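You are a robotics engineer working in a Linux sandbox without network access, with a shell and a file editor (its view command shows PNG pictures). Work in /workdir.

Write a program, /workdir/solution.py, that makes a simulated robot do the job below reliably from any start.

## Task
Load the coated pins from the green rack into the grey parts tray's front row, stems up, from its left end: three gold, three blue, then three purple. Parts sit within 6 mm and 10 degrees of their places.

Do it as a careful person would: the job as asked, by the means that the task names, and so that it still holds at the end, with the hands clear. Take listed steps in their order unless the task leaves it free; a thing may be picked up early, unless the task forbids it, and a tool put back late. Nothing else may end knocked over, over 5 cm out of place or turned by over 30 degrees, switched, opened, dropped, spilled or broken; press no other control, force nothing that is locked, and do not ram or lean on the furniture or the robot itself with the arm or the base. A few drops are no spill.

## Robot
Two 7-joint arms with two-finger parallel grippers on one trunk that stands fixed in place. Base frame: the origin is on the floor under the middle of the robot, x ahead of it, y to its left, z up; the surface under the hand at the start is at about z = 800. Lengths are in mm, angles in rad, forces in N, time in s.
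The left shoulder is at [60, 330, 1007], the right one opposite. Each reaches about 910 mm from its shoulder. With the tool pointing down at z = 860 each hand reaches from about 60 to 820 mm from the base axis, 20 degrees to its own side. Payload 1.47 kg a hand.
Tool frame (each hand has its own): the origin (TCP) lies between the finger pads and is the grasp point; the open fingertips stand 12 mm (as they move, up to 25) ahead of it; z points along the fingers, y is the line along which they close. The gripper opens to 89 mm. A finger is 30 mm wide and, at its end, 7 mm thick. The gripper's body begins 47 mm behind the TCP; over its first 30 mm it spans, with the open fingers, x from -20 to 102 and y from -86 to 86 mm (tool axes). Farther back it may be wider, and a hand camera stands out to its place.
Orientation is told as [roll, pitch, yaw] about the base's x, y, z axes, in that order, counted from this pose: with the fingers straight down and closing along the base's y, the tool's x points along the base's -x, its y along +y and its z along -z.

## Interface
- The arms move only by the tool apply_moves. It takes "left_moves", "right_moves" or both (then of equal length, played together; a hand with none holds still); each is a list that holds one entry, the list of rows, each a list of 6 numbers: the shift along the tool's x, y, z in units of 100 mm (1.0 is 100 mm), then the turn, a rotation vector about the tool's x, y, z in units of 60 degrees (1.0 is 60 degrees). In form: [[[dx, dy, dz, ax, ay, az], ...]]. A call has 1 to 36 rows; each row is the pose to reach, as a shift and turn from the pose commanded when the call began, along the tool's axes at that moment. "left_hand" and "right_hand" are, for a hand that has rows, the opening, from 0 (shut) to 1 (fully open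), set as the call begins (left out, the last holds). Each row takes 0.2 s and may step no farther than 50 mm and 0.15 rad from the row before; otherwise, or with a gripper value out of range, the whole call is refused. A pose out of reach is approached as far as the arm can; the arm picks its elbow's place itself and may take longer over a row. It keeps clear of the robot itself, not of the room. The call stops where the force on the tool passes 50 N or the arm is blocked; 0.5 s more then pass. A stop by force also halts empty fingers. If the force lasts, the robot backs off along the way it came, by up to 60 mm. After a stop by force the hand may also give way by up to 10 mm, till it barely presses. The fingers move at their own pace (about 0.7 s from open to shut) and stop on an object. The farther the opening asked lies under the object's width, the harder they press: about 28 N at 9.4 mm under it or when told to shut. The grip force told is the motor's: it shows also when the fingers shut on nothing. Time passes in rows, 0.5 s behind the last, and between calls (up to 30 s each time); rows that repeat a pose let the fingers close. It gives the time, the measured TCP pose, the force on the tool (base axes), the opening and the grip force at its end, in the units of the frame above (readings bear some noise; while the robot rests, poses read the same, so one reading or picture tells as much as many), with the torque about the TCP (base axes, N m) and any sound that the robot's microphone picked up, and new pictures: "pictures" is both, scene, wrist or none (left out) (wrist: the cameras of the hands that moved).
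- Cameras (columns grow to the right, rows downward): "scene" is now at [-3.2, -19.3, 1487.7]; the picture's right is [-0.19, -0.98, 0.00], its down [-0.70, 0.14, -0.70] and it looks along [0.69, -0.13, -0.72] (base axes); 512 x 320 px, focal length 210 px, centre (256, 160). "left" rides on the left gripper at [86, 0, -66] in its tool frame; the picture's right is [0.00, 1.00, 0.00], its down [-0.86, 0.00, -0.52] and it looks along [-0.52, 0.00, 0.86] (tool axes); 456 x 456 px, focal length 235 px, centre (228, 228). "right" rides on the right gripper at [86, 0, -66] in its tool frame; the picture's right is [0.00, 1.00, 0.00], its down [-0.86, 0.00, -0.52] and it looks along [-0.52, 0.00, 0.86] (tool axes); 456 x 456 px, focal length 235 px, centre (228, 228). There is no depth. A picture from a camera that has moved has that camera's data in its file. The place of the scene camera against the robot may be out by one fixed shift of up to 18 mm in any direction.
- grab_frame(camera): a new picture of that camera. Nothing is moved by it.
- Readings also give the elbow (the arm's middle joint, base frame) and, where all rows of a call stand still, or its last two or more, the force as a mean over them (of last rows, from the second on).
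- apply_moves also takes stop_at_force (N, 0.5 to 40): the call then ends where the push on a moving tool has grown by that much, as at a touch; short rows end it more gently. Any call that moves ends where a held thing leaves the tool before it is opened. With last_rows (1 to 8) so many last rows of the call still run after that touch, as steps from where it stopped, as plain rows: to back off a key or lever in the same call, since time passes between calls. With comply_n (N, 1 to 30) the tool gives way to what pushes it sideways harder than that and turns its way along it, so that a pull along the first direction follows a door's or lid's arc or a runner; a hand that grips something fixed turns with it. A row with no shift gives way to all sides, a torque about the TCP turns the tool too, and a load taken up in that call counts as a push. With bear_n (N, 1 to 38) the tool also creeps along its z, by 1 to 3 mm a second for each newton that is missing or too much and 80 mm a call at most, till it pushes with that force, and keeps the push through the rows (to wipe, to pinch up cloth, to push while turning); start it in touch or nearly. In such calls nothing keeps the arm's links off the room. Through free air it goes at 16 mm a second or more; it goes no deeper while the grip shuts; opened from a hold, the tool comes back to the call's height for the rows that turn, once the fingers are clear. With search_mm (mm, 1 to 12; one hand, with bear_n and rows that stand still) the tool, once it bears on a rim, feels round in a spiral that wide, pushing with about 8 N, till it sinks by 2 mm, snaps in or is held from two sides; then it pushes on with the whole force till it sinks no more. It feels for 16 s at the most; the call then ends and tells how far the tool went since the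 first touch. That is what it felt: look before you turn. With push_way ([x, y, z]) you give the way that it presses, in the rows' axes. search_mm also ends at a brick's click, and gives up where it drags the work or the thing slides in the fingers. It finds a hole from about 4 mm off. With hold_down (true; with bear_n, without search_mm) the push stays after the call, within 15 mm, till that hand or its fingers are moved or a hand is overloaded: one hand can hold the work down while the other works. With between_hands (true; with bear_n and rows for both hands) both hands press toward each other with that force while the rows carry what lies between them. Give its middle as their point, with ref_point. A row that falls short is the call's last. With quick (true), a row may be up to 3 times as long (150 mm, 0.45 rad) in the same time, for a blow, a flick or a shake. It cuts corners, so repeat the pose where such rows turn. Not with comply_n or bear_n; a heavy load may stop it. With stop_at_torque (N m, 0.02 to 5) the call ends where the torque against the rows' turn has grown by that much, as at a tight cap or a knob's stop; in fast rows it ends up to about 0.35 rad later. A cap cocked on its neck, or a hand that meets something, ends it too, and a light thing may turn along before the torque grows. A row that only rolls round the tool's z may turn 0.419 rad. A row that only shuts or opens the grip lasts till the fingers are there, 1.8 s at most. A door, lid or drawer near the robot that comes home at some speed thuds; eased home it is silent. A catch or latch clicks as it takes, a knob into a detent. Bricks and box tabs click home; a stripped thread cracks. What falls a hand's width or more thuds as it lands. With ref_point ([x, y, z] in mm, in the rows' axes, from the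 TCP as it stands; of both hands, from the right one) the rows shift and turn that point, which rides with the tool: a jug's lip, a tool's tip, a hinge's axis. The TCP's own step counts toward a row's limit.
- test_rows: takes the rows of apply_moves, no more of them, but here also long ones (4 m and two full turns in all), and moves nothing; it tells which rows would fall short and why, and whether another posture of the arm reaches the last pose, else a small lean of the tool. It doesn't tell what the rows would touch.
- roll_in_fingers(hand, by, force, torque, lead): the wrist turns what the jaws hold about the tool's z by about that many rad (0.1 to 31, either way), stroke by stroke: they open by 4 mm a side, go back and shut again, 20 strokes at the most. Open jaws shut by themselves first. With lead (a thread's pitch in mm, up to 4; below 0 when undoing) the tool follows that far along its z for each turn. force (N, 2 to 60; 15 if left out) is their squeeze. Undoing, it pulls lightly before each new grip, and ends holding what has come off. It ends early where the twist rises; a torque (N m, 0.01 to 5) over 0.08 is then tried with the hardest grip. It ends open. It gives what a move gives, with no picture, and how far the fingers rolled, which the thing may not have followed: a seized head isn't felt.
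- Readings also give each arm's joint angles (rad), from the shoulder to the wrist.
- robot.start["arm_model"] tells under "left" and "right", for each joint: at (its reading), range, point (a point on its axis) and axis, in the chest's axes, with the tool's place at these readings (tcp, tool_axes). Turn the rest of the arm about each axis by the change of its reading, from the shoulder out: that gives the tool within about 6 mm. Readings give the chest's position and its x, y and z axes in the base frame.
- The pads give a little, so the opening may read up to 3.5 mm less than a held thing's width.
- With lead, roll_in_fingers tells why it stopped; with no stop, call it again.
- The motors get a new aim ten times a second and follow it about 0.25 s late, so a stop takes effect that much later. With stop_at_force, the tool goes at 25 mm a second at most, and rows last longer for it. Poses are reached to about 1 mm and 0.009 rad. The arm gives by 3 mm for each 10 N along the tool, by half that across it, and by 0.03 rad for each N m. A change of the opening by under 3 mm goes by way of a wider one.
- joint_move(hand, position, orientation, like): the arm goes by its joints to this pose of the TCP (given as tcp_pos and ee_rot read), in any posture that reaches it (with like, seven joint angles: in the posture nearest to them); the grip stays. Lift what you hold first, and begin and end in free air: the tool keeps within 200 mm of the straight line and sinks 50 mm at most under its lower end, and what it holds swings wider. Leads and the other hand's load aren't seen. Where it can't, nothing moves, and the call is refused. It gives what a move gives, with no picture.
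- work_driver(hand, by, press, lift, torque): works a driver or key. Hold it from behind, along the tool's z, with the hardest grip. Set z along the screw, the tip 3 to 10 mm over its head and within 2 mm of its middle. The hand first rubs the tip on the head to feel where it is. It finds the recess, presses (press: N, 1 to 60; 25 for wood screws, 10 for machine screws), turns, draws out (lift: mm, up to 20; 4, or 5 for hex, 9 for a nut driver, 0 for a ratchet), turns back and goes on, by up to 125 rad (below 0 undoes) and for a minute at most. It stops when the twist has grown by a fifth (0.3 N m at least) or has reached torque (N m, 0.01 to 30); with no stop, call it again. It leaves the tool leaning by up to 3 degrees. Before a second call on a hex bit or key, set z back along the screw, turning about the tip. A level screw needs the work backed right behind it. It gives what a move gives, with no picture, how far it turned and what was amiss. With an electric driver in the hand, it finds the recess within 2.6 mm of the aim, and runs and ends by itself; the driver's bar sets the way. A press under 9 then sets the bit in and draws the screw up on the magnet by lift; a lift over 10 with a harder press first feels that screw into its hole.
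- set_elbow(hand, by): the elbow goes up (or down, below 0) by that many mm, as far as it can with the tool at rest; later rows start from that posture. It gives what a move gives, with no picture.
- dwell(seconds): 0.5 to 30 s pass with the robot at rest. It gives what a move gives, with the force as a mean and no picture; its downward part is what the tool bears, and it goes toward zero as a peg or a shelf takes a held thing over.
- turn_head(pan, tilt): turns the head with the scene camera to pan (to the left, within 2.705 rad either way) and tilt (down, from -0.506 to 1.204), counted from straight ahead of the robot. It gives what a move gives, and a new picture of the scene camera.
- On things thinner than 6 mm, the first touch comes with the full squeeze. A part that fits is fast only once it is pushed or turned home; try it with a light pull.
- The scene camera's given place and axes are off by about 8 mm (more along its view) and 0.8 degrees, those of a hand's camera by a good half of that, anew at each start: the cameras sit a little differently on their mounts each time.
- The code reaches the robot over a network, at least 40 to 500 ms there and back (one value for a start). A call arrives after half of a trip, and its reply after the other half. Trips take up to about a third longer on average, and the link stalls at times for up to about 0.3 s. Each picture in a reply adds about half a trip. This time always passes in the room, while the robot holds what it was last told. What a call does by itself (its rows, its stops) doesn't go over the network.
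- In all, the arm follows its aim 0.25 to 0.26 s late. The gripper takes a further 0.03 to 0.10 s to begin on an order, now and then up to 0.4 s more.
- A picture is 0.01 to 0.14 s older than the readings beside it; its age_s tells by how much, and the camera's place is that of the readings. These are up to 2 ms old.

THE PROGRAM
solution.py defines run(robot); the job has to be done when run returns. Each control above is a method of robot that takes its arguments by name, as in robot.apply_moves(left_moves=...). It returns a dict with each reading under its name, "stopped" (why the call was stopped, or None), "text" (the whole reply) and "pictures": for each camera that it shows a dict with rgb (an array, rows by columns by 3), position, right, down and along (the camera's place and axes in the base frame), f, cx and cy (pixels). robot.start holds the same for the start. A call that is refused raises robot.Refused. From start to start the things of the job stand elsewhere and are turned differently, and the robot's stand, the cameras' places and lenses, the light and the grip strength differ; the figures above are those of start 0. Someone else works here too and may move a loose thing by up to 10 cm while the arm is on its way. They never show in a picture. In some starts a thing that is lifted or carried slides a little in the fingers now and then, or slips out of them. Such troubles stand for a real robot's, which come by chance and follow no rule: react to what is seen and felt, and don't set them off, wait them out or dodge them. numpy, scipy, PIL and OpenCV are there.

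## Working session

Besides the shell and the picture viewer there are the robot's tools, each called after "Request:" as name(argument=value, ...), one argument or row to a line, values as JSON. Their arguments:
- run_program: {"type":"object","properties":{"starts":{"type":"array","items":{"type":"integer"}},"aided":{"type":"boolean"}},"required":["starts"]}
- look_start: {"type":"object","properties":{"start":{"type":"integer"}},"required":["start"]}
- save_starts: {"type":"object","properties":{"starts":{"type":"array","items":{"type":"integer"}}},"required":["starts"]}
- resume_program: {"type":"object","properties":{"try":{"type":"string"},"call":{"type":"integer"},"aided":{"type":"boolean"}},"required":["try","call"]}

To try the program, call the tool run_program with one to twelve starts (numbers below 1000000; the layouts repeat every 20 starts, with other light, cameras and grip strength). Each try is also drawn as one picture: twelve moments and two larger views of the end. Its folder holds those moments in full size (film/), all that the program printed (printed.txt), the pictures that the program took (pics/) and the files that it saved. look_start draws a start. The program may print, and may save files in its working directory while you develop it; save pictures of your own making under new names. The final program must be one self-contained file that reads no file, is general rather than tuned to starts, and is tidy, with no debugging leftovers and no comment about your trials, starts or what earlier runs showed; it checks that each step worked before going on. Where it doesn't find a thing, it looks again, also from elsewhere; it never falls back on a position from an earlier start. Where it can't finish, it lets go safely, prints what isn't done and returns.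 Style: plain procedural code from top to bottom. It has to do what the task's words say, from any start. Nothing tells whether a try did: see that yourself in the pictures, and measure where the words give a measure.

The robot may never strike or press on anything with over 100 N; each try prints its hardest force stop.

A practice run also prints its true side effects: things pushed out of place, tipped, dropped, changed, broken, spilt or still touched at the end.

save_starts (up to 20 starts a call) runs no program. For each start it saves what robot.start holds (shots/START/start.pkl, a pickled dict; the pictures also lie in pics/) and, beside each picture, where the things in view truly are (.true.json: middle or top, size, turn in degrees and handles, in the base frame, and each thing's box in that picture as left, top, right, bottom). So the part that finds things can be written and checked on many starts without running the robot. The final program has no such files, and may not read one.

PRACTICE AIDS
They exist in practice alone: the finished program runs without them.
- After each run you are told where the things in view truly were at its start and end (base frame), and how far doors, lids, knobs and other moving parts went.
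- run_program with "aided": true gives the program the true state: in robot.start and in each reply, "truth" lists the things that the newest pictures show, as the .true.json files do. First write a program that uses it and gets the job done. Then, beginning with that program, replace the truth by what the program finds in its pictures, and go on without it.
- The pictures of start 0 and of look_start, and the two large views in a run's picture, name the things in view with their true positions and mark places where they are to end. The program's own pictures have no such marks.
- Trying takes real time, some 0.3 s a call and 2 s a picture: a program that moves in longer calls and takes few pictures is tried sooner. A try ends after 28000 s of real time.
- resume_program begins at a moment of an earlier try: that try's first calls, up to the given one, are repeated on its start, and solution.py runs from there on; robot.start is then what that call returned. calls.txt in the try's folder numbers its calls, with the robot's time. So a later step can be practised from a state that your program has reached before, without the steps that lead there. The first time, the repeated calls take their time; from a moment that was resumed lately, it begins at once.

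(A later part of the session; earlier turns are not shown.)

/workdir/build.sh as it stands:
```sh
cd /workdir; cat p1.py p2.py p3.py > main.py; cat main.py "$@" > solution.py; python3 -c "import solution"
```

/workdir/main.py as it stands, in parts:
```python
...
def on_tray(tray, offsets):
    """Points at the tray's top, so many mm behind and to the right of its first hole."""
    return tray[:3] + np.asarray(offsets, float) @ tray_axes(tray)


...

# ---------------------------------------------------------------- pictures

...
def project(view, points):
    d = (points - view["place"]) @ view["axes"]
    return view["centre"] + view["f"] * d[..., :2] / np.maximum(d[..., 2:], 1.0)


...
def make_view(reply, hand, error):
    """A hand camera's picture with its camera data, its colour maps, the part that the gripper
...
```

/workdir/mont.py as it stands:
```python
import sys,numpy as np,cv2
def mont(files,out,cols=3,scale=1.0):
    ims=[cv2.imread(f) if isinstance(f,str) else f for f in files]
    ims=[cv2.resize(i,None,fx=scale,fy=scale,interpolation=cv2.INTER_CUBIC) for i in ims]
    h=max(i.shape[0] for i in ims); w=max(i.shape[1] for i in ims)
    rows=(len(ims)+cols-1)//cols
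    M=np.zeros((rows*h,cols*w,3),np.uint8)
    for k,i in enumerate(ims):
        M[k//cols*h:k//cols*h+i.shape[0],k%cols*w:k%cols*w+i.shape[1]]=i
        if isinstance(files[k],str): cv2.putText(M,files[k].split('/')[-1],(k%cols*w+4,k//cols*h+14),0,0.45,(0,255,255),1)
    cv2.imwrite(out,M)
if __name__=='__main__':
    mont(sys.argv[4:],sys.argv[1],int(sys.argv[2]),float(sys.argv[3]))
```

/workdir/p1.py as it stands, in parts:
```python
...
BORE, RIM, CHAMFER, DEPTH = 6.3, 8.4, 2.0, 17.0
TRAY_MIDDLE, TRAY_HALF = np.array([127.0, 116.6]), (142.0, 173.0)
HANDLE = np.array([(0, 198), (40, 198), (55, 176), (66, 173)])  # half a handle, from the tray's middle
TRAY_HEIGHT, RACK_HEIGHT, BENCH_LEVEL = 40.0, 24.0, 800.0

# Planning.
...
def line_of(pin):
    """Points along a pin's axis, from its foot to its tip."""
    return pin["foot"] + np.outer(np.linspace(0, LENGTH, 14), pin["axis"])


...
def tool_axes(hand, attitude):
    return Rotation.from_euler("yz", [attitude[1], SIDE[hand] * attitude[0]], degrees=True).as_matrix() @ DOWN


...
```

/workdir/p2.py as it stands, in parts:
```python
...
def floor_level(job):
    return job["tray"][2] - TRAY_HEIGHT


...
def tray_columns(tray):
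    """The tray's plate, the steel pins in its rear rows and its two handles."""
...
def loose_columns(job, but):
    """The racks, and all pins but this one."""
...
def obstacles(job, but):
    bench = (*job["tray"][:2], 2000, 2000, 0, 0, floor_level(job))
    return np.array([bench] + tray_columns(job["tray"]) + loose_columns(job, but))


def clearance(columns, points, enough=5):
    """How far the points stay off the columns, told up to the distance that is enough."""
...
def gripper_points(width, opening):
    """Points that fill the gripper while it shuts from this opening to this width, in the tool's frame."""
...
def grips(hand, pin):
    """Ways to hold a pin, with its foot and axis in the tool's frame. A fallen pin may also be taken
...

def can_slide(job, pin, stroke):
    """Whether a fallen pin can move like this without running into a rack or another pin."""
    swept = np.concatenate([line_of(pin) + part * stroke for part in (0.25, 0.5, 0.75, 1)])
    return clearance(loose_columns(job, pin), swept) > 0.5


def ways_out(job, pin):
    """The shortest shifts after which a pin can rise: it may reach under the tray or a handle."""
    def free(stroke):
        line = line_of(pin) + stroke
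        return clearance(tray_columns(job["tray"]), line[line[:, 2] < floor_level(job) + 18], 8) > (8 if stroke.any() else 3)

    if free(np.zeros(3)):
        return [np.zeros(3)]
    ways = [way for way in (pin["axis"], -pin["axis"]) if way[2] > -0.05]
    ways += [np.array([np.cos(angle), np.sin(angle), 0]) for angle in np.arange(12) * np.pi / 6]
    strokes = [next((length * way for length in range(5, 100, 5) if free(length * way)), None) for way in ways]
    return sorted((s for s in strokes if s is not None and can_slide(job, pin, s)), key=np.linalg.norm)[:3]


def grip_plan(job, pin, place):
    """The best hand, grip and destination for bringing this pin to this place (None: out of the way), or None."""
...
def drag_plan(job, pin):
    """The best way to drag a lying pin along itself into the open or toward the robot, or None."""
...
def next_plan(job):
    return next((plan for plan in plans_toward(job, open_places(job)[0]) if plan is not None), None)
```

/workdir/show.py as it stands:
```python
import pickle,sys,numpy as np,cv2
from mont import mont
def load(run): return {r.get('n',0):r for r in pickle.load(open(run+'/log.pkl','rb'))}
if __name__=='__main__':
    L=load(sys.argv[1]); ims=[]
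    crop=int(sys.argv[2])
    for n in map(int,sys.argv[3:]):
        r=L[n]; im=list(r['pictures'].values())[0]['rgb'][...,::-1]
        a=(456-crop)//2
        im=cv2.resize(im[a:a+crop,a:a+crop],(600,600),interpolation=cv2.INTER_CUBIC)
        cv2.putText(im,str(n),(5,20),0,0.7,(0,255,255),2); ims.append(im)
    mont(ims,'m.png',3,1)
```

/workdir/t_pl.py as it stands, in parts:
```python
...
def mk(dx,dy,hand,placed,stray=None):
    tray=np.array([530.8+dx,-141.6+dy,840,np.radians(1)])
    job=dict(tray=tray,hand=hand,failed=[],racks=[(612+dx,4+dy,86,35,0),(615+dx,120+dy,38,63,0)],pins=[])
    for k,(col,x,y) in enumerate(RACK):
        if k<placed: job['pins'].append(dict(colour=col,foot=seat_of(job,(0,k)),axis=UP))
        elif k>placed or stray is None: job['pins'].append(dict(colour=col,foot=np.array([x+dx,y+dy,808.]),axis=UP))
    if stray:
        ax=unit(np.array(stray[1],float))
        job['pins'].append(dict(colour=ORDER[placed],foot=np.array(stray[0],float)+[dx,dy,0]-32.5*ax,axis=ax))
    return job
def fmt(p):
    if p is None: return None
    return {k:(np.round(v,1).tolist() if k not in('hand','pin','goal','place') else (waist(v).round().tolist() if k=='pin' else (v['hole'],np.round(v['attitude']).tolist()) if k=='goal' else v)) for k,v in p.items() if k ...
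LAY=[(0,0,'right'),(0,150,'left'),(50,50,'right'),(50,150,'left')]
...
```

```bash
cd /workdir && cat > t_gap.py <<'E'
from t_pl import *
C=[((567,-56,816),(-47,80,38)),((560,-47,806),(-88,46,0)),((591,-38,806),(1,0.02,0)),((591,-38,806),(-1,0.02,0)),((545,-88,806),(0.5,1,0)),((562,-88,806),(-1,1,0)),((524,-75,806),(1,1,0)),
((576,-52,818),(10,90,38)),((596,-59,831),(30,-30,89)),((644,-41,822),(-60,60,53)),((660,-57,842),(0,-91,41)),((520,10,806),(0,1,0)),((500,16,815),(-86,0,-50)),((632,30,830),(1,1,0)),((675,-27,830),(1,0.1,0)),((553,90,806),(0,1,0)),((570,90,806),(0,1,0)),((509,-200,806),(0,1,0)),((637,-46,806),(1,0,0))]
L=LAY[int(sys.argv[1])]
for c in C:
    job=mk(*L,2,c); job['pins']=[p for p in job['pins']]; t=time.process_time(); p=next_plan(job); f=fmt(p)
    if f: f={k:v for k,v in f.items() if k not in('foot','tcp')}
    print(c,round(time.process_time()-t,1),' '.join(f'{k}={v}' for k,v in f.items()).replace(', ',',') if f else None,flush=True)
E
(python3 t_gap.py 0 > g0.txt &  python3 t_gap.py 2 > g2.txt; wait); cat g0.txt g2.txt
```

```text
((567, -56, 816), (-47, 80, 38)) 0.7 cost=1.9 hand=right attitude=[180,0] width=12.0 opening=20.0 pin=[578.0,-13.0,842.0] place=None out=[0.0,0.0,0.0] goal=((2,0),[90.0,0.0])
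((560, -47, 806), (-88, 46, 0)) 4.9 cost=1.0 hand=right attitude=[180,0] width=12.0 opening=20.0 pin=[544.0,-13.0,842.0] place=None out=[0.0,0.0,0.0] goal=((2,0),[90.0,0.0])
((591, -38, 806), (1, 0.02, 0)) 6.2 hand=right pin=[592.0,-38.0,806.0] attitude=[90,0] stroke=[-79.9,-6.4,-0.0]
((591, -38, 806), (-1, 0.02, 0)) 4.5 hand=right pin=[590.0,-38.0,806.0] attitude=[90,0] stroke=[-80.1,-3.2,0.0]
((545, -88, 806), (0.5, 1, 0)) 1.3 cost=4.2 hand=right attitude=[120,0] width=12.0 opening=20.0 pin=[531.0,-142.0,856.0] place=None out=[0.0,0.0,0.0] goal=((2,0),[90.0,0.0])
((562, -88, 806), (-1, 1, 0)) 0.7 None
((524, -75, 806), (1, 1, 0)) 2.2 hand=right pin=[525.0,-74.0,806.0] attitude=[180,0] stroke=[-60.0,-53.2,-0.0]
((576, -52, 818), (10, 90, 38)) 0.9 cost=6.1 hand=right attitude=[180,22] width=12.0 opening=20.0 pin=[578.0,-13.0,842.0] place=None out=[0.0,0.0,0.0] goal=((2,0),[90.0,22.0])
((596, -59, 831), (30, -30, 89)) 4.5 cost=20.5 hand=right attitude=[225.0,0.0] width=12.0 opening=20.0 pin=[596.0,-59.0,832.0] place=2 out=[0.0,0.0,0.0] goal=((0,2),[90.0,25.0])
((644, -41, 822), (-60, 60, 53)) 2.3 cost=8.2 hand=right attitude=[120,0] width=12.0 opening=20.0 pin=[646.0,-13.0,842.0] place=None out=[0.0,0.0,0.0] goal=((2,0),[90.0,0.0])
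((660, -57, 842), (0, -91, 41)) 0.8 cost=8.2 hand=right attitude=[270.0,0.0] width=12.0 opening=20.0 pin=[660.0,-58.0,842.0] place=2 out=[0.0,0.0,0.0] goal=((0,2),[90.0,66.0])
((520, 10, 806), (0, 1, 0)) 7.9 hand=right pin=[520.0,11.0,806.0] attitude=[180,0] stroke=[-4.8,80.0,0.0]
((500, 16, 815), (-86, 0, -50)) 1.2 cost=50.2 hand=right attitude=[180.0,-17.0] width=12.0 opening=20.0 pin=[499.0,16.0,814.0] place=2 out=[0.0,0.0,0.0] goal=(None,[0.0,-47.0])
((632, 30, 830), (1, 1, 0)) 2.2 cost=68.0 hand=right attitude=[135.0,0.0] width=12.0 opening=20.0 pin=[633.0,31.0,830.0] place=2 out=[0.0,0.0,0.0] goal=(None,[180.0,0.0])
((675, -27, 830), (1, 0.1, 0)) 1.3 cost=65.2 hand=right attitude=[174.3,10.0] width=12.0 opening=16.0 pin=[676.0,-27.0,830.0] place=2 out=[0.0,0.0,0.0] goal=(None,[180.0,10.0])
((553, 90, 806), (0, 1, 0)) 0.8 cost=35.2 hand=right attitude=[90.0,-5.0] width=12.0 opening=20.0 pin=[553.0,91.0,806.0] place=2 out=[0.0,0.0,0.0] goal=((0,4),[180.0,85.0])
((570, 90, 806), (0, 1, 0)) 5.6 hand=left pin=[570.0,91.0,806.0] attitude=[180,0] stroke=[-4.8,80.0,0.0]
((509, -200, 806), (0, 1, 0)) 5.1 hand=right pin=[509.0,-199.0,806.0] attitude=[180,0] stroke=[-4.8,-80.0,-0.0]
((637, -46, 806), (1, 0, 0)) 5.0 cost=3.1 hand=right attitude=[180,0] width=12.0 opening=20.0 pin=[646.0,-13.0,842.0] place=None out=[0.0,0.0,0.0] goal=((2,0),[90.0,0.0])
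((567, -56, 816), (-47, 80, 38)) 0.7 cost=3.6 hand=right attitude=[180,8] width=12.0 opening=20.0 pin=[628.0,37.0,842.0] place=None out=[0.0,0.0,0.0] goal=((2,0),[90.0,8.0])
((560, -47, 806), (-88, 46, 0)) 4.2 cost=1.0 hand=right attitude=[180,0] width=12.0 opening=20.0 pin=[594.0,37.0,842.0] place=None out=[0.0,0.0,0.0] goal=((2,0),[90.0,0.0])
((591, -38, 806), (1, 0.02, 0)) 5.2 hand=right pin=[642.0,12.0,806.0] attitude=[90,0] stroke=[-79.9,-6.4,-0.0]
((591, -38, 806), (-1, 0.02, 0)) 3.7 hand=right pin=[640.0,12.0,806.0] attitude=[90,0] stroke=[-80.1,-3.2,0.0]
((545, -88, 806), (0.5, 1, 0)) 1.3 cost=4.2 hand=right attitude=[120,0] width=12.0 opening=20.0 pin=[581.0,-92.0,856.0] place=None out=[0.0,0.0,0.0] goal=((2,0),[90.0,0.0])
((562, -88, 806), (-1, 1, 0)) 0.6 None
((524, -75, 806), (1, 1, 0)) 2.1 hand=right pin=[575.0,-24.0,806.0] attitude=[180,0] stroke=[-60.0,-53.2,-0.0]
((576, -52, 818), (10, 90, 38)) 1.0 cost=6.1 hand=right attitude=[180,22] width=12.0 opening=20.0 pin=[628.0,37.0,842.0] place=None out=[0.0,0.0,0.0] goal=((2,0),[90.0,22.0])
((596, -59, 831), (30, -30, 89)) 2.8 cost=22.2 hand=right attitude=[225.0,0.0] width=12.0 opening=20.0 pin=[646.0,-9.0,832.0] place=2 out=[0.0,0.0,0.0] goal=((0,2),[90.0,25.0])
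((644, -41, 822), (-60, 60, 53)) 1.7 cost=12.8 hand=right attitude=[180,22] width=12.0 opening=20.0 pin=[696.0,37.0,842.0] place=None out=[0.0,0.0,0.0] goal=((2,0),[90.0,22.0])
((660, -57, 842), (0, -91, 41)) 1.1 cost=17.2 hand=right attitude=[270.0,-35.0] width=12.0 opening=20.0 pin=[710.0,-8.0,842.0] place=2 out=[0.0,0.0,0.0] goal=((0,2),[90.0,31.0])
((520, 10, 806), (0, 1, 0)) 7.5 hand=right pin=[570.0,61.0,806.0] attitude=[180,0] stroke=[-4.8,80.0,0.0]
((500, 16, 815), (-86, 0, -50)) 1.2 cost=50.3 hand=right attitude=[180.0,30.0] width=12.0 opening=20.0 pin=[549.0,66.0,814.0] place=2 out=[0.0,0.0,0.0] goal=(None,[0.0,-0.0])
((632, 30, 830), (1, 1, 0)) 2.7 cost=93.6 hand=left attitude=[225.0,0.0] width=12.0 opening=20.0 pin=[683.0,81.0,830.0] place=2 out=[0.0,0.0,0.0] goal=(None,[180.0,0.0])
((675, -27, 830), (1, 0.1, 0)) 3.4 cost=75.8 hand=right attitude=[174.3,20.0] width=12.0 opening=16.0 pin=[726.0,23.0,830.0] place=2 out=[0.0,0.0,0.0] goal=(None,[180.0,20.0])
((553, 90, 806), (0, 1, 0)) 1.9 cost=73.2 hand=right attitude=[90.0,20.0] width=12.0 opening=20.0 pin=[603.0,141.0,806.0] place=2 out=[0.0,0.0,0.0] goal=(None,[180.0,20.0])
((570, 90, 806), (0, 1, 0)) 4.7 hand=left pin=[620.0,141.0,806.0] attitude=[180,0] stroke=[-4.8,80.0,0.0]
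((509, -200, 806), (0, 1, 0)) 5.9 hand=right pin=[559.0,-149.0,806.0] attitude=[180,0] stroke=[-4.8,-80.0,-0.0]
((637, -46, 806), (1, 0, 0)) 4.1 cost=4.6 hand=right attitude=[180,22] width=12.0 opening=20.0 pin=[696.0,37.0,842.0] place=None out=[0.0,0.0,0.0] goal=((2,0),[90.0,22.0])
```

```bash
cd /workdir && cat > t_gap2.py <<'E'
from t_pl import *
C=[((567,-56,816),(-47,80,38)),((560,-47,806),(-88,46,0)),((545,-88,806),(0.5,1,0)),((562,-88,806),(-1,1,0)),((524,-75,806),(1,1,0)),((576,-52,818),(10,90,38)),((644,-41,822),(-60,60,53))]
for c in C:
    job=mk(*LAY[0],2,c); pin=job['pins'][-1]; job['pins']=[pin]
    line=line_of(pin)
    print(c,'tray',round(clearance(tray_columns(job['tray']),line[line[:,2]<818],20),1),'rack',round(clearance(loose_columns(job,pin),line,20),1),[w.round().tolist() for w in ways_out(job,pin)])
    f=fmt(grip_plan(job,pin,2) or drag_plan(job,pin)); print('    ',f)
E
python3 t_gap2.py; grep "survey " runs/018_start16/out.txt | tail -3 | cut -c1-400;  grep "survey_rack" runs/018_start1[67]/out.txt | cut -c1-250 | head
```

```text
((567, -56, 816), (-47, 80, 38)) tray 1.9 rack 3.9 []
     None
((560, -47, 806), (-88, 46, 0)) tray 14.2 rack 0.9 [[0.0, 0.0, 0.0]]
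     None
((545, -88, 806), (0.5, 1, 0)) tray -19.7 rack 20.0 []
     None
((562, -88, 806), (-1, 1, 0)) tray -26.7 rack 20.0 []
     None
((524, -75, 806), (1, 1, 0)) tray 1.6 rack 20.0 []
     {'hand': 'right', 'pin': [525.0, -74.0, 806.0], 'tcp': [493.8, -95.2, 836.5], 'attitude': [180, 0], 'stroke': [-60.0, -53.2, -0.0]}
((576, -52, 818), (10, 90, 38)) tray 2.7 rack 2.7 []
     None
((644, -41, 822), (-60, 60, 53)) tray -6.6 rack 5.3 []
     None
182 search/survey l t 904.8 [482.1, 164.9, 933.3] F [-0.4, -0.8, -0.5] op 19.4 0.0  
183 search/survey l t 907.3 [481.9, 24.8, 931.5] F [-0.4, 0.1, -0.2] op 19.4 0.1  
  < survey p[583.1, -113.4, 854.5]0.92 g[730.2, 171.0, 839.5]0.92 b[696.1, 170.9, 839.6]0.96 b[627.9, 171.0, 840.5]0.96 p[696.2, 136.9, 839.5]0.83 p[662.5, 136.5, 839.6]0.80 b[644.1, 9.0, 854.7]0.93 g[580.9, 8.6, 854.5]0.89 g[617.4, 94.5, 816.3][-46.9, 80.2, 37.0]0.88 cpu 20.6
runs/018_start16/out.txt:10 survey_rack l t 38.5 [578.2, 99.2, 1008.5] F [0.2, 0.6, 0.2] op 19.3 0.1  
runs/018_start16/out.txt:11 survey_rack/survey l t 40.8 [586.1, 152.5, 938.1] F [0.2, 0.9, 0.7] op 19.3 0.1  
runs/018_start16/out.txt:12 survey_rack/survey l t 43.1 [525.5, 222.0, 935.0] F [-0.1, 0.1, -0.2] op 19.3 0.0  
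runs/018_start16/out.txt:13 survey_rack/survey l t 45.7 [525.1, 84.0, 934.0] F [0.5, -0.9, -0.7] op 19.3 0.0  
runs/018_start16/out.txt:  < survey_rack (True ((662.13 154.31 34.0 85.0 1.57) (665.13 269.31 38.0 63.0 0.0))) cpu 7.4
runs/018_start16/out.txt:36 survey_rack l t 112.8 [578.9, 100.2, 1009.1] F [0.7, 0.5, -0.4] op 19.9 0.1  
runs/018_start16/out.txt:37 survey_rack/survey l t 115.1 [586.1, 155.5, 940.0] F [0.5, -0.3, 0.4] op 19.9 0.1  
runs/018_start16/out.txt:38 survey_rack/survey l t 117.5 [525.1, 223.4, 934.7] F [-0.7, 0.0, 0.1] op 19.9 0.0  
runs/018_start16/out.txt:39 survey_rack/survey l t 120.0 [524.1, 85.0, 933.7] F [0.1, -0.4, 0.8] op 19.9 0.0  
runs/018_start16/out.txt:  < survey_rack (True ((661.94 153.53 35.0 85.0 1.57) (664.94 269.53 63.0 38.0 1.57))) cpu 11.6
```

```bash
cd /workdir && python3 - <<'E'
s=open('p2.py').read()
s=s.replace("floor_level(job) + 18], 8) > (8 if stroke.any() else 3)","floor_level(job) + 18], 10) > (8 if stroke.any() else 3)")
open('p2.py','w').write(s)
s=open('t_pl.py').read()
s=s.replace("(612+dx,4+dy,86,35,0)","(612+dx,4+dy,85,34.5,0)")
open('t_pl.py','w').write(s)
E
sh build.sh devtail.py; python3 t_gap2.py; cat > t_gap3.py <<'E'
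from t_pl import *
c=eval(sys.argv[1])
job=mk(*LAY[0],2,c); pin=job['pins'][-1]; job['pins']=[pin]
columns=obstacles(job,pin); out=[]
for g in grips('right',pin):
    tool=tool_axes('right',g['attitude']); tcp=pin['foot']-tool@g['foot']; P=gripper_points(g['width'],g['opening'])@tool.T+tcp
    if clearance(columns[:1],P)<0.2: continue
    P=P[P[:,2]<850]
    out.append((round(clearance(columns[1:],P),1),np.round(g['attitude']).tolist(),g['opening'],g['foot'].round(1).tolist(),[round(clearance(columns[k:k+1],P),1) for k in range(1,len(columns)) if clearance(columns[k:k+1],P)<2],[k for k in range(1,len(columns)) if clearance(columns[k:k+1],P)<2]))
out.sort(reverse=True)
for o in out[:6]: print(o)
E
python3 t_gap3.py "((560,-47,806),(-88,46,0))"
```

```text
((567, -56, 816), (-47, 80, 38)) tray 1.9 rack 4.3 [[-5.0, 9.0, 0.0], [-5.0, 8.0, 4.0], [-13.0, 7.0, 0.0]]
     {'cost': 84.0, 'hand': 'right', 'attitude': [239.6, 30.0], 'foot': [10.0, 0.0, 47.3], 'width': 12.0, 'opening': 16.0, 'pin': [567.0, -55.0, 816.0], 'place': 2, 'tcp': [565.8, -54.0, 839.6], 'out': [-4.7, 8.0, 3.8], 'goal': (None, [0.0, 52.0])}
((560, -47, 806), (-88, 46, 0)) tray 14.2 rack 1.4 [[0.0, 0.0, 0.0]]
     {'cost': 76.1, 'hand': 'right', 'attitude': [207.6, 0.0], 'foot': [11.0, 0.0, 21.5], 'width': 12.0, 'opening': 16.0, 'pin': [559.0, -47.0, 806.0], 'place': 2, 'tcp': [579.1, -57.0, 827.5], 'out': [0.0, 0.0, 0.0], 'goal': (None, [0.0, 0.0])}
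((545, -88, 806), (0.5, 1, 0)) tray -19.7 rack 20.0 [[-35.0, 20.0, 0.0], [-45.0, 0.0, 0.0], [-56.0, -32.0, 0.0]]
     {'cost': 28.7, 'hand': 'right', 'attitude': [116.6, -5.0], 'foot': [-64.5, 0.0, 26.1], 'width': 4.4, 'opening': 12.4, 'pin': [545.0, -87.0, 806.0], 'place': 2, 'tcp': [560.2, -57.5, 826.4], 'out': [-45.0, 0.0, 0.0], 'goal': ((0, 2), [180.0, 85.0])}
((562, -88, 806), (-1, 1, 0)) tray -26.7 rack 20.0 [[-20.0, 35.0, 0.0], [-35.0, 35.0, 0.0], [-61.0, 35.0, 0.0]]
     {'cost': 48.2, 'hand': 'right', 'attitude': [45.0, -5.0], 'foot': [-69.5, 0.0, 26.6], 'width': 4.4, 'opening': 8.4, 'pin': [561.0, -87.0, 806.0], 'place': 2, 'tcp': [534.4, -60.4, 826.4], 'out': [-60.6, 35.0, 0.0], 'goal': ((0, 2), [180.0, 85.0])}
((524, -75, 806), (1, 1, 0)) tray 1.6 rack 20.0 [[0.0, 10.0, 0.0], [-5.0, 9.0, 0.0], [-9.0, 5.0, 0.0]]
     {'hand': 'right', 'pin': [525.0, -74.0, 806.0], 'tcp': [493.8, -95.2, 836.5], 'attitude': [180, 0], 'stroke': [-60.0, -53.2, -0.0]}
((576, -52, 818), (10, 90, 38)) tray 2.7 rack 2.8 [[1.0, 9.0, 4.0], [5.0, 9.0, 0.0], [-5.0, 9.0, 0.0]]
     {'cost': 21.3, 'hand': 'right', 'attitude': [96.3, 0.0], 'foot': [-24.9, 0.0, 30.6], 'width': 12.0, 'opening': 20.0, 'pin': [576.0, -51.0, 818.0], 'place': 2, 'tcp': [575.4, -57.0, 836.0], 'out': [5.0, 8.7, 0.0], 'goal': ((0, 2), [180.0, 67.0])}
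((644, -41, 822), (-60, 60, 53)) tray -6.6 rack 5.5 [[-15.0, 15.0, 13.0], [60.0, 0.0, 0.0], [-70.0, 0.0, 0.0]]
     {'cost': 29.2, 'hand': 'right', 'attitude': [45.0, 10.0], 'foot': [-61.8, 0.0, 40.8], 'width': 4.4, 'opening': 12.4, 'pin': [643.0, -40.0, 823.0], 'place': 2, 'tcp': [625.5, -22.5, 855.7], 'out': [-15.0, 15.0, 13.2], 'goal': ((0, 2), [180.0, 68.0])}
(np.float64(0.6), [208.0, 0.0], 16.0, [11.0, 0.0, 21.5], [np.float64(1.5), np.float64(1.0), np.float64(0.6)], [1, 14, 15])
(np.float64(0.6), [208.0, 0.0], 16.0, [11.0, 0.0, 20.5], [np.float64(1.5), np.float64(1.0), np.float64(0.6)], [1, 14, 15])
(np.float64(0.6), [208.0, 0.0], 16.0, [11.0, 0.0, 19.5], [np.float64(1.0), np.float64(1.0), np.float64(0.6)], [1, 14, 15])
(np.float64(0.6), [28.0, 0.0], 16.0, [-11.0, 0.0, 21.5], [np.float64(1.5), np.float64(1.0), np.float64(0.6)], [1, 14, 15])
(np.float64(0.6), [28.0, 0.0], 16.0, [-11.0, 0.0, 20.5], [np.float64(1.5), np.float64(1.0), np.float64(0.6)], [1, 14, 15])
(np.float64(0.6), [28.0, 0.0], 16.0, [-11.0, 0.0, 19.5], [np.float64(1.0), np.float64(1.0), np.float64(0.6)], [1, 14, 15])
```

```bash
cd /workdir && python3 - <<'E'
from show import *
from main import *
L=load('runs/021_start2')
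err=np.array([-3.8, 5.6, -2.0, -5.9, 5.3, -5.7])
tray=np.array([580.8,-91.6,840,np.radians(1)])
ims=[]
for n in (9,10,11):
    v=make_view(L[n],'right',err)
    b,r=np.mgrid[80:-40:-1/4,-90:30:1/4]
    P=on_tray(tray,np.stack([b,r],-1)); P[...,2]=800
    px=project(v,P).astype(np.float32)
    im=cv2.remap(L[n]['pictures']['right']['rgb'][...,::-1].copy(),px[...,0],px[...,1],cv2.INTER_CUBIC)
    im=(255*(im/255.)**0.6).astype(np.uint8)
    for B in range(-40,81,20):
        y=int((80-B)*4); cv2.line(im,(0,y),(480,y),(0,255,255),1); cv2.putText(im,str(B),(0,y-2),0,0.4,(0,0,255),1)
    for R in range(-80,31,20):
        x=int((R+90)*4); cv2.line(im,(x,0),(x,480),(0,255,255),1); cv2.putText(im,str(R),(x+2,475),0,0.4,(0,0,255),1)
    ims.append(im)
cv2.imwrite('m.png',np.concatenate(ims,1))
E
```

```text
(no output)
```

View /workdir/m.png

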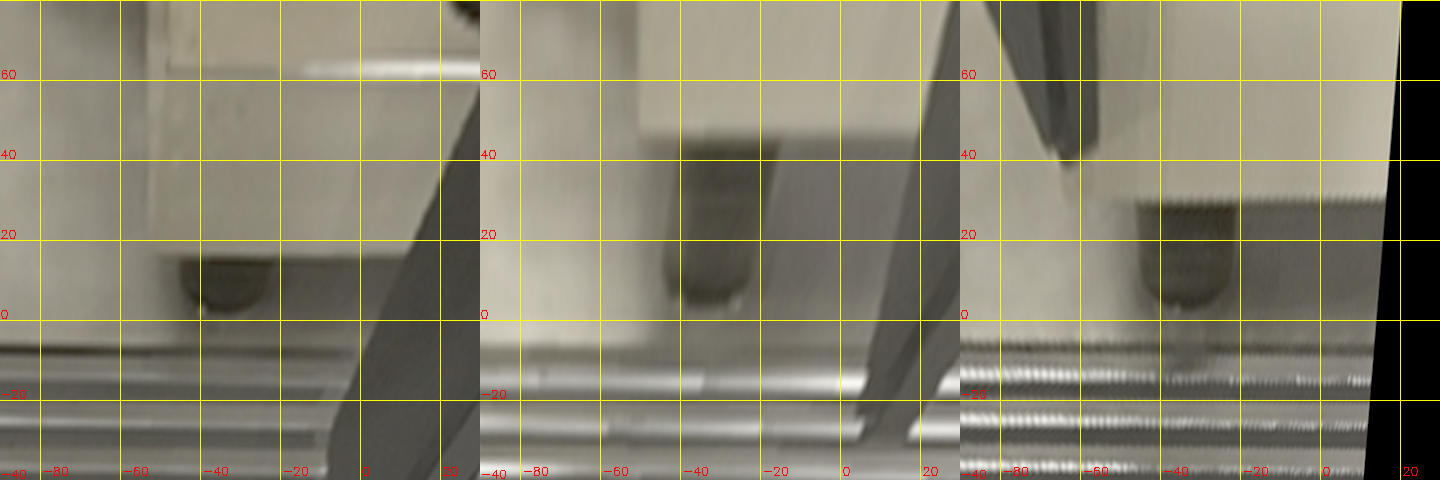

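```bash
cd /workdir && python3 - <<'E'
s=open('p2.py').read()
a=s.index('def can_slide'); b=s.index('def ways_out')
s=s[:a]+'''def can_slide(job, pin, stroke):
    """Whether a fallen pin can move like this without running into a rack, another pin or the tray's feet."""
    feet = on_tray(job["tray"], TRAY_MIDDLE + TRAY_FOOT * list(itertools.product((1, -1), (1, -1))))
    columns = loose_columns(job, pin) + [(x, y, 0, 0, 0, 11, z) for x, y, z in feet]
    swept = np.concatenate([line_of(pin) + part * stroke for part in np.linspace(0.1, 1, 10)])
    return clearance(columns, swept) > clearance(columns, line_of(pin), 3) - 1.5


'''+s[b:]
s=s.replace('''    ways = [way for way in (pin["axis"], -pin["axis"]) if way[2] > -0.05]
    ways += [np.array([np.cos(angle), np.sin(angle), 0]) for angle in np.arange(12) * np.pi / 6]
    strokes = [next((length * way for length in range(5, 100, 5) if free(length * way)), None) for way in ways]
    return sorted((s for s in strokes if s is not None and can_slide(job, pin, s)), key=np.linalg.norm)[:3]
''','''    ways = [way for way in (pin["axis"], -pin["axis"]) if way[2] > -0.05]
    ways += [np.array([np.cos(angle), np.sin(angle), 0]) for angle in np.arange(24) * np.pi / 12]
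    strokes = [next((length * way for length in range(5, 100, 5) if free(length * way)), None) for way in ways]
    strokes = [s for s in strokes if s is not None and can_slide(job, pin, s)]
    return sorted(strokes, key=lambda s: np.linalg.norm(s) + np.linalg.norm(np.cross(s, pin["axis"])))[:4]
''')
open('p2.py','w').write(s)
s=open('p1.py').read()
s=s.replace('''TRAY_MIDDLE, TRAY_HALF = np.array([127.0, 116.6]), (142.0, 173.0)
HANDLE = np.array([(0, 198), (40, 198), (55, 176), (66, 173)])  # half a handle, from the tray's middle
''','''TRAY_MIDDLE, TRAY_HALF = np.array([127.0, 116.6]), (142.0, 173.0)
HANDLE = np.array([(0, 198), (40, 198), (55, 176), (66, 173)])  # half a handle, from the tray's middle
TRAY_FOOT = np.array([113, 151])
''')
open('p1.py','w').write(s)
E
sh build.sh devtail.py; python3 t_gap2.py | cut -c1-250; tail -3 runs/020_start5/calls.txt
```

```text
((567, -56, 816), (-47, 80, 38)) tray 1.9 rack 4.3 [[-5.0, 8.0, 4.0], [-75.0, 0.0, 0.0], [-77.0, -21.0, 0.0]]
     {'cost': 15.8, 'hand': 'right', 'attitude': [59.6, 0.0], 'foot': [-29.2, 0.0, 29.4], 'width': 12.0, 'opening': 20.0, 'pin': [567.0, -55.0, 816.0], 'place': 2, 'tcp': [567.4, -56.8, 833.1], 'out': [-75.0, 0.0, 0.0], 'goal': ((0, 2), [180.0, 68.0]
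((560, -47, 806), (-88, 46, 0)) tray 14.2 rack 1.4 [[0.0, 0.0, 0.0]]
     {'cost': 76.1, 'hand': 'right', 'attitude': [207.6, 0.0], 'foot': [11.0, 0.0, 21.5], 'width': 12.0, 'opening': 16.0, 'pin': [559.0, -47.0, 806.0], 'place': 2, 'tcp': [579.1, -57.0, 827.5], 'out': [0.0, 0.0, 0.0], 'goal': (None, [0.0, 0.0])}
((545, -88, 806), (0.5, 1, 0)) tray -19.7 rack 20.0 [[-28.0, 28.0, 0.0], [-39.0, 10.0, 0.0], [-35.0, 20.0, 0.0], [-45.0, 0.0, 0.0]]
     {'cost': 28.7, 'hand': 'right', 'attitude': [116.6, -5.0], 'foot': [-64.5, 0.0, 26.1], 'width': 4.4, 'opening': 12.4, 'pin': [545.0, -87.0, 806.0], 'place': 2, 'tcp': [560.2, -57.5, 826.4], 'out': [-45.0, 0.0, 0.0], 'goal': ((0, 2), [180.0, 85.0
((562, -88, 806), (-1, 1, 0)) tray -26.7 rack 20.0 [[-35.0, 35.0, 0.0], [-35.0, 35.0, 0.0], [-20.0, 35.0, 0.0], [-61.0, 35.0, 0.0]]
     {'cost': 48.2, 'hand': 'right', 'attitude': [45.0, -5.0], 'foot': [-69.5, 0.0, 26.6], 'width': 4.4, 'opening': 8.4, 'pin': [561.0, -87.0, 806.0], 'place': 2, 'tcp': [534.4, -60.4, 826.4], 'out': [-60.6, 35.0, 0.0], 'goal': ((0, 2), [180.0, 85.0]
((524, -75, 806), (1, 1, 0)) tray 1.6 rack 20.0 [[0.0, 10.0, 0.0], [-10.0, 0.0, 0.0], [-10.0, 3.0, 0.0], [-3.0, 10.0, 0.0]]
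     {'hand': 'right', 'pin': [525.0, -74.0, 806.0], 'tcp': [493.8, -95.2, 836.5], 'attitude': [180, 0], 'stroke': [-60.0, -53.2, -0.0]}
((576, -52, 818), (10, 90, 38)) tray 2.7 rack 2.8 [[1.0, 9.0, 4.0], [-65.0, 0.0, 0.0], [-68.0, -18.0, 0.0]]
     {'cost': 10.8, 'hand': 'right', 'attitude': [96.3, 10.0], 'foot': [-34.7, 0.0, 25.7], 'width': 12.0, 'opening': 20.0, 'pin': [576.0, -51.0, 818.0], 'place': 2, 'tcp': [576.0, -52.2, 836.8], 'out': [-65.0, 0.0, 0.0], 'goal': ((0, 2), [180.0, 77.0
((644, -41, 822), (-60, 60, 53)) tray -6.6 rack 5.5 [[-15.0, 15.0, 13.0], [60.0, 0.0, 0.0], [-70.0, 0.0, 0.0]]
     {'cost': 29.2, 'hand': 'right', 'attitude': [45.0, 10.0], 'foot': [-61.8, 0.0, 40.8], 'width': 4.4, 'opening': 12.4, 'pin': [643.0, -40.0, 823.0], 'place': 2, 'tcp': [625.5, -22.5, 855.7], 'out': [-15.0, 15.0, 13.2], 'goal': ((0, 2), [180.0, 68.
90 238.8 s apply_moves
91 239.2 s grab_frame
92 241.2 s apply_moves
```

Request:
resume_program(
  try="020_start5",
  call=92,
  aided=true,
)

```text
start 5: the program ran to its end; ended at 1675 s after 187 calls; force stops 0; side effects: none; picture: runs/022_start5/film.png
truly, at the start (base frame, mm): coated pin middle [612.0, 171.0, 840.0], turned -90.0 degrees; coated pin middle [544.0, 171.0, 840.0], turned -90.0 degrees; coated pin middle [680.0, 171.0, 840.0], turned -90.0 degrees; coated pin middle [578.0, 171.0, 840.0], turned -90.0 degrees; coated pin middle [646.0, 171.0, 840.0], turned -90.0 degrees; coated pin middle [544.0, 137.0, 840.0], turned -90.0 degrees; coated pin middle [578.0, 137.0, 840.0], turned -90.0 degrees; coated pin middle [646.0, 137.0, 840.0], turned -90.0 degrees; coated pin middle [612.0, 137.0, 840.0], turned -90.0 degrees; infeed rack middle [612.0, 154.0, 812.0], turned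 -90.0 degrees; parts tray middle [660.0, -106.0, 820.0], turned -89.0 degrees; pin rack middle [615.0, 270.0, 812.0], turned -90.0 degrees; steel pin middle [723.0, -49.0, 855.0], turned 78.0 degrees; steel pin middle [722.0, -29.0, 855.0], turned 41.0 degrees; steel pin middle [723.0, -70.0, 855.0], turned 115.0 degrees; steel pin middle [722.0, -9.0, 855.0], turned 4.0 degrees
truly, at the end (base frame, mm): coated pin middle [530.0, 9.0, 855.0], turned 104.0 degrees; coated pin middle [538.0, 64.0, 806.0], turned 62.0 degrees; coated pin middle [617.0, 65.0, 806.0], turned -107.0 degrees; coated pin middle [570.0, 167.0, 856.0], turned -83.0 degrees; coated pin middle [628.0, 114.0, 835.0], turned -49.0 degrees; coated pin middle [595.0, 114.0, 806.0], turned 90.0 degrees; coated pin middle [598.0, -91.0, 846.0], turned -146.0 degrees; coated pin middle [646.0, 137.0, 840.0], turned -90.0 degrees; coated pin middle [566.0, 82.0, 823.0], turned 78.0 degrees; pin rack middle [615.0, 270.0, 812.0], turned -90.0 degrees
Not done, as no further pin could be found and gripped. Still open, counted from the left: place 2 (gold), place 3 (gold), place 4 (blue), place 5 (blue), place 6 (blue), place 7 (purple), place 8 (purple), place 9 (purple)
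```

```bash
cd /workdir; python3 sm.py 022; grep -n "< survey \|< next_plan\|< take\|< put\|< drag\|< calib" runs/022_start5/out.txt | sed 's/, /,/g' | cut -c1-420 | head -24
```

```text
022_start5 187 b[626.4,113.5,836.5][-11.5,-99.3,0.0]0.91 b[596.9,113.8,807.3][100.0,0.7,-0.0]0.75 p[598.0,-91.3,845.8][55.9,-82.9,-0.0]0.89 p[566.1,81.5,823.9][69.0,-46.8,55.2]0.89 NOPLAN72 E b[626.3,113.8,836.8][-11.7,-99.3,0.0]0.91 b[596.7,114.1,807.4][100.0,0.6,-0.0]0.76 p[597.9,-91.4,846.1][55.8,-83.0,-0.0]0.89 p[566.5,81.5,822.7][70.1,-46.9,53.7]0.89 NOPLAN124 E b[626.4,113.6,836.7][-11.5,-99.3,0.0]0.91 b[596.8,113.9,807.6][100.0,-0.4,-0.0]0.74 p[598.2,-91.3,844.5][55.8,-83.0,-0.0]0.89 p[566.2,81.4,823.7][68.8,-46.8,55.5]0.89 NOPLAN186
12:  < calibrate (True [531.2,8.6,839.4] {left=[-0.8,0.6,-1.9,0.3,1.6,-0.3]}) cpu 1.4
17:  < survey g[571.9,25.7,872.9]0.89 g[536.9,64.9,805.8][-88.3,46.9,-0.0]0.86 b[625.7,113.4,837.9][-12.0,-99.3,0.0]0.91 b[569.7,167.0,856.0]0.95 p[566.5,81.3,822.6][66.8,-44.0,60.0]0.91 p[646.3,136.6,839.2]0.83 cpu 40.9
22:  < survey g[572.1,25.8,872.5]0.90 b[569.3,167.1,856.8]0.94 p[645.5,136.9,840.3]0.81 g[536.8,65.3,806.7][-88.3,46.9,-0.0]0.85 b[625.4,113.7,838.4][-11.7,-99.3,0.0]0.90 p[566.2,81.7,823.3][67.1,-44.3,59.5]0.90 cpu 44.0
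26:  < survey b[569.3,167.1,856.8]0.94 p[645.5,136.9,840.3]0.81 b[625.4,113.7,838.4][-11.7,-99.3,0.0]0.90 g[572.7,25.3,872.1]0.91 b[598.3,114.6,806.2][100.0,-0.5,-0.0]0.87 p[599.1,-93.9,848.8][57.2,-78.1,-24.9]0.76 p[566.7,81.9,823.0][66.2,-47.5,58.0]0.87 cpu 19.9
30:  < survey b[569.3,167.1,856.8]0.94 p[645.5,136.9,840.3]0.81 g[572.7,25.3,872.1]0.91 p[599.1,-93.9,848.8][57.2,-78.1,-24.9]0.76 g[536.6,65.1,805.9][-88.3,46.8,-0.0]0.73 b[626.4,113.5,836.5][-11.5,-99.3,0.0]0.91 b[596.9,113.8,807.3][100.0,0.7,-0.0]0.75 p[566.5,81.5,823.0][67.3,-45.8,58.1]0.91 cpu 21.1
34:  < survey b[569.3,167.1,856.8]0.94 p[645.5,136.9,840.3]0.81 g[572.7,25.3,872.1]0.91 g[536.6,65.1,805.9][-88.3,46.8,-0.0]0.73 b[626.4,113.5,836.5][-11.5,-99.3,0.0]0.91 b[596.9,113.8,807.3][100.0,0.7,-0.0]0.75 p[566.5,81.5,823.0][67.3,-45.8,58.1]0.91 p[598.0,-91.3,845.8][55.9,-82.9,-0.0]0.89 cpu 13.2
38:  < survey p[645.5,136.9,840.3]0.81 g[572.7,25.3,872.1]0.91 b[626.4,113.5,836.5][-11.5,-99.3,0.0]0.91 b[596.9,113.8,807.3][100.0,0.7,-0.0]0.75 p[598.0,-91.3,845.8][55.9,-82.9,-0.0]0.89 b[569.6,166.9,857.0]0.91 g[536.7,65.5,807.1][-88.8,46.0,-0.0]0.77 p[566.3,81.8,824.1][67.4,-45.8,57.9]0.90 cpu 21.8
42:  < survey p[645.5,136.9,840.3]0.81 g[572.7,25.3,872.1]0.91 b[626.4,113.5,836.5][-11.5,-99.3,0.0]0.91 b[596.9,113.8,807.3][100.0,0.7,-0.0]0.75 p[598.0,-91.3,845.8][55.9,-82.9,-0.0]0.89 b[569.6,166.9,857.0]0.91 p[566.3,81.5,823.5][68.8,-46.9,55.4]0.89 cpu 47.3
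46:  < survey p[645.5,136.9,840.3]0.81 g[572.7,25.3,872.1]0.91 b[626.4,113.5,836.5][-11.5,-99.3,0.0]0.91 b[596.9,113.8,807.3][100.0,0.7,-0.0]0.75 p[598.0,-91.3,845.8][55.9,-82.9,-0.0]0.89 b[569.6,166.9,857.0]0.91 p[566.3,81.5,823.5][68.8,-46.9,55.4]0.89 cpu 36.0
50:  < survey p[645.5,136.9,840.3]0.81 g[572.7,25.3,872.1]0.91 b[626.4,113.5,836.5][-11.5,-99.3,0.0]0.91 b[596.9,113.8,807.3][100.0,0.7,-0.0]0.75 p[598.0,-91.3,845.8][55.9,-82.9,-0.0]0.89 b[569.6,166.9,857.0]0.91 p[566.3,81.5,823.5][68.8,-46.9,55.4]0.89 cpu 31.8
54:  < survey p[645.5,136.9,840.3]0.81 g[572.7,25.3,872.1]0.91 b[626.4,113.5,836.5][-11.5,-99.3,0.0]0.91 b[596.9,113.8,807.3][100.0,0.7,-0.0]0.75 p[598.0,-91.3,845.8][55.9,-82.9,-0.0]0.89 b[569.6,166.9,857.0]0.91 p[566.3,81.5,823.5][68.8,-46.9,55.4]0.89 g[536.6,64.8,806.3][-89.2,45.2,0.0]0.88 cpu 40.7
58:  < survey p[645.5,136.9,840.3]0.81 g[572.7,25.3,872.1]0.91 b[626.4,113.5,836.5][-11.5,-99.3,0.0]0.91 b[596.9,113.8,807.3][100.0,0.7,-0.0]0.75 p[598.0,-91.3,845.8][55.9,-82.9,-0.0]0.89 b[569.6,166.9,857.0]0.91 p[566.1,81.5,823.9][69.0,-46.8,55.2]0.89 cpu 30.2
62:  < survey p[645.5,136.9,840.3]0.81 g[572.7,25.3,872.1]0.91 b[626.4,113.5,836.5][-11.5,-99.3,0.0]0.91 b[596.9,113.8,807.3][100.0,0.7,-0.0]0.75 p[598.0,-91.3,845.8][55.9,-82.9,-0.0]0.89 b[569.6,166.9,857.0]0.91 p[566.1,81.5,823.9][69.0,-46.8,55.2]0.89 cpu 9.6
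66:  < survey p[645.5,136.9,840.3]0.81 g[572.7,25.3,872.1]0.91 b[626.4,113.5,836.5][-11.5,-99.3,0.0]0.91 b[596.9,113.8,807.3][100.0,0.7,-0.0]0.75 p[598.0,-91.3,845.8][55.9,-82.9,-0.0]0.89 b[569.6,166.9,857.0]0.91 p[566.1,81.5,823.9][69.0,-46.8,55.2]0.89 cpu 3.0
71:  < survey p[645.5,136.9,840.3]0.81 g[572.7,25.3,872.1]0.91 b[626.4,113.5,836.5][-11.5,-99.3,0.0]0.91 b[596.9,113.8,807.3][100.0,0.7,-0.0]0.75 p[598.0,-91.3,845.8][55.9,-82.9,-0.0]0.89 b[569.6,166.9,857.0]0.91 p[566.1,81.5,823.9][69.0,-46.8,55.2]0.89 cpu 5.9
75:  < survey p[645.5,136.9,840.3]0.81 g[572.7,25.3,872.1]0.91 b[626.4,113.5,836.5][-11.5,-99.3,0.0]0.91 b[596.9,113.8,807.3][100.0,0.7,-0.0]0.75 p[598.0,-91.3,845.8][55.9,-82.9,-0.0]0.89 b[569.6,166.9,857.0]0.91 p[566.1,81.5,823.9][69.0,-46.8,55.2]0.89 cpu 0.5
79:  < survey p[645.5,136.9,840.3]0.81 g[572.7,25.3,872.1]0.91 b[626.4,113.5,836.5][-11.5,-99.3,0.0]0.91 b[596.9,113.8,807.3][100.0,0.7,-0.0]0.75 p[598.0,-91.3,845.8][55.9,-82.9,-0.0]0.89 b[569.6,166.9,857.0]0.91 p[566.1,81.5,823.9][69.0,-46.8,55.2]0.89 cpu 0.8
81:  < next_plan {cost=1.0 hand=left attitude=(180 0) foot=[0.0,0.0,44.0] axis=[-0.0,-0.0,-1.0] width=12.0 opening=20.0 place=0 tcp=[572.7,25.3,883.6] out=[0.0,0.0,0.0] goal={cost=0.0 hole=(0 0) tcp=[531.2,8.6,866.4] attitude=(90 -0.0)}} cpu 0.4
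86:  < take (True {colour=gold width=12.0 foot=[-1.3,0.0,45.5] axis=[-0.0,-0.0,-1.0]}) cpu 0.3
97:  < put (True 0.89) cpu 0.2
98:  < next_plan None cpu 0.0
105:  < survey g[531.0,8.4,854.9]0.89 p[645.6,136.8,840.2]0.83 b[569.4,167.0,856.9]0.94 g[536.9,65.3,806.5][-88.4,46.7,-0.0]0.85 b[625.4,113.6,838.4][-11.8,-99.3,0.0]0.90 p[566.3,81.7,823.1][66.7,-44.0,60.1]0.91 cpu 31.9
110:  < survey p[645.6,136.8,840.2]0.83 b[569.4,167.0,856.9]0.94 b[625.4,113.6,838.4][-11.8,-99.3,0.0]0.90 g[531.0,8.6,854.9]0.88 b[599.2,114.5,806.4][100.0,-1.5,-0.0]0.84 p[600.0,-95.5,847.2][55.9,-82.9,-0.0]0.77 p[566.5,81.8,823.4][66.6,-48.4,56.8]0.89 cpu 32.0
114:  < survey p[645.6,136.8,840.2]0.83 b[569.4,167.0,856.9]0.94 p[600.0,-95.5,847.2][55.9,-82.9,-0.0]0.77 g[530.9,8.5,854.9]0.87 g[536.6,65.3,805.6][-88.5,46.6,-0.0]0.73 b[626.3,113.8,836.8][-11.7,-99.3,0.0]0.91 b[596.7,114.1,807.4][100.0,0.6,-0.0]0.76 p[566.3,81.7,822.9][67.8,-46.3,57.1]0.90 cpu 26.0
```

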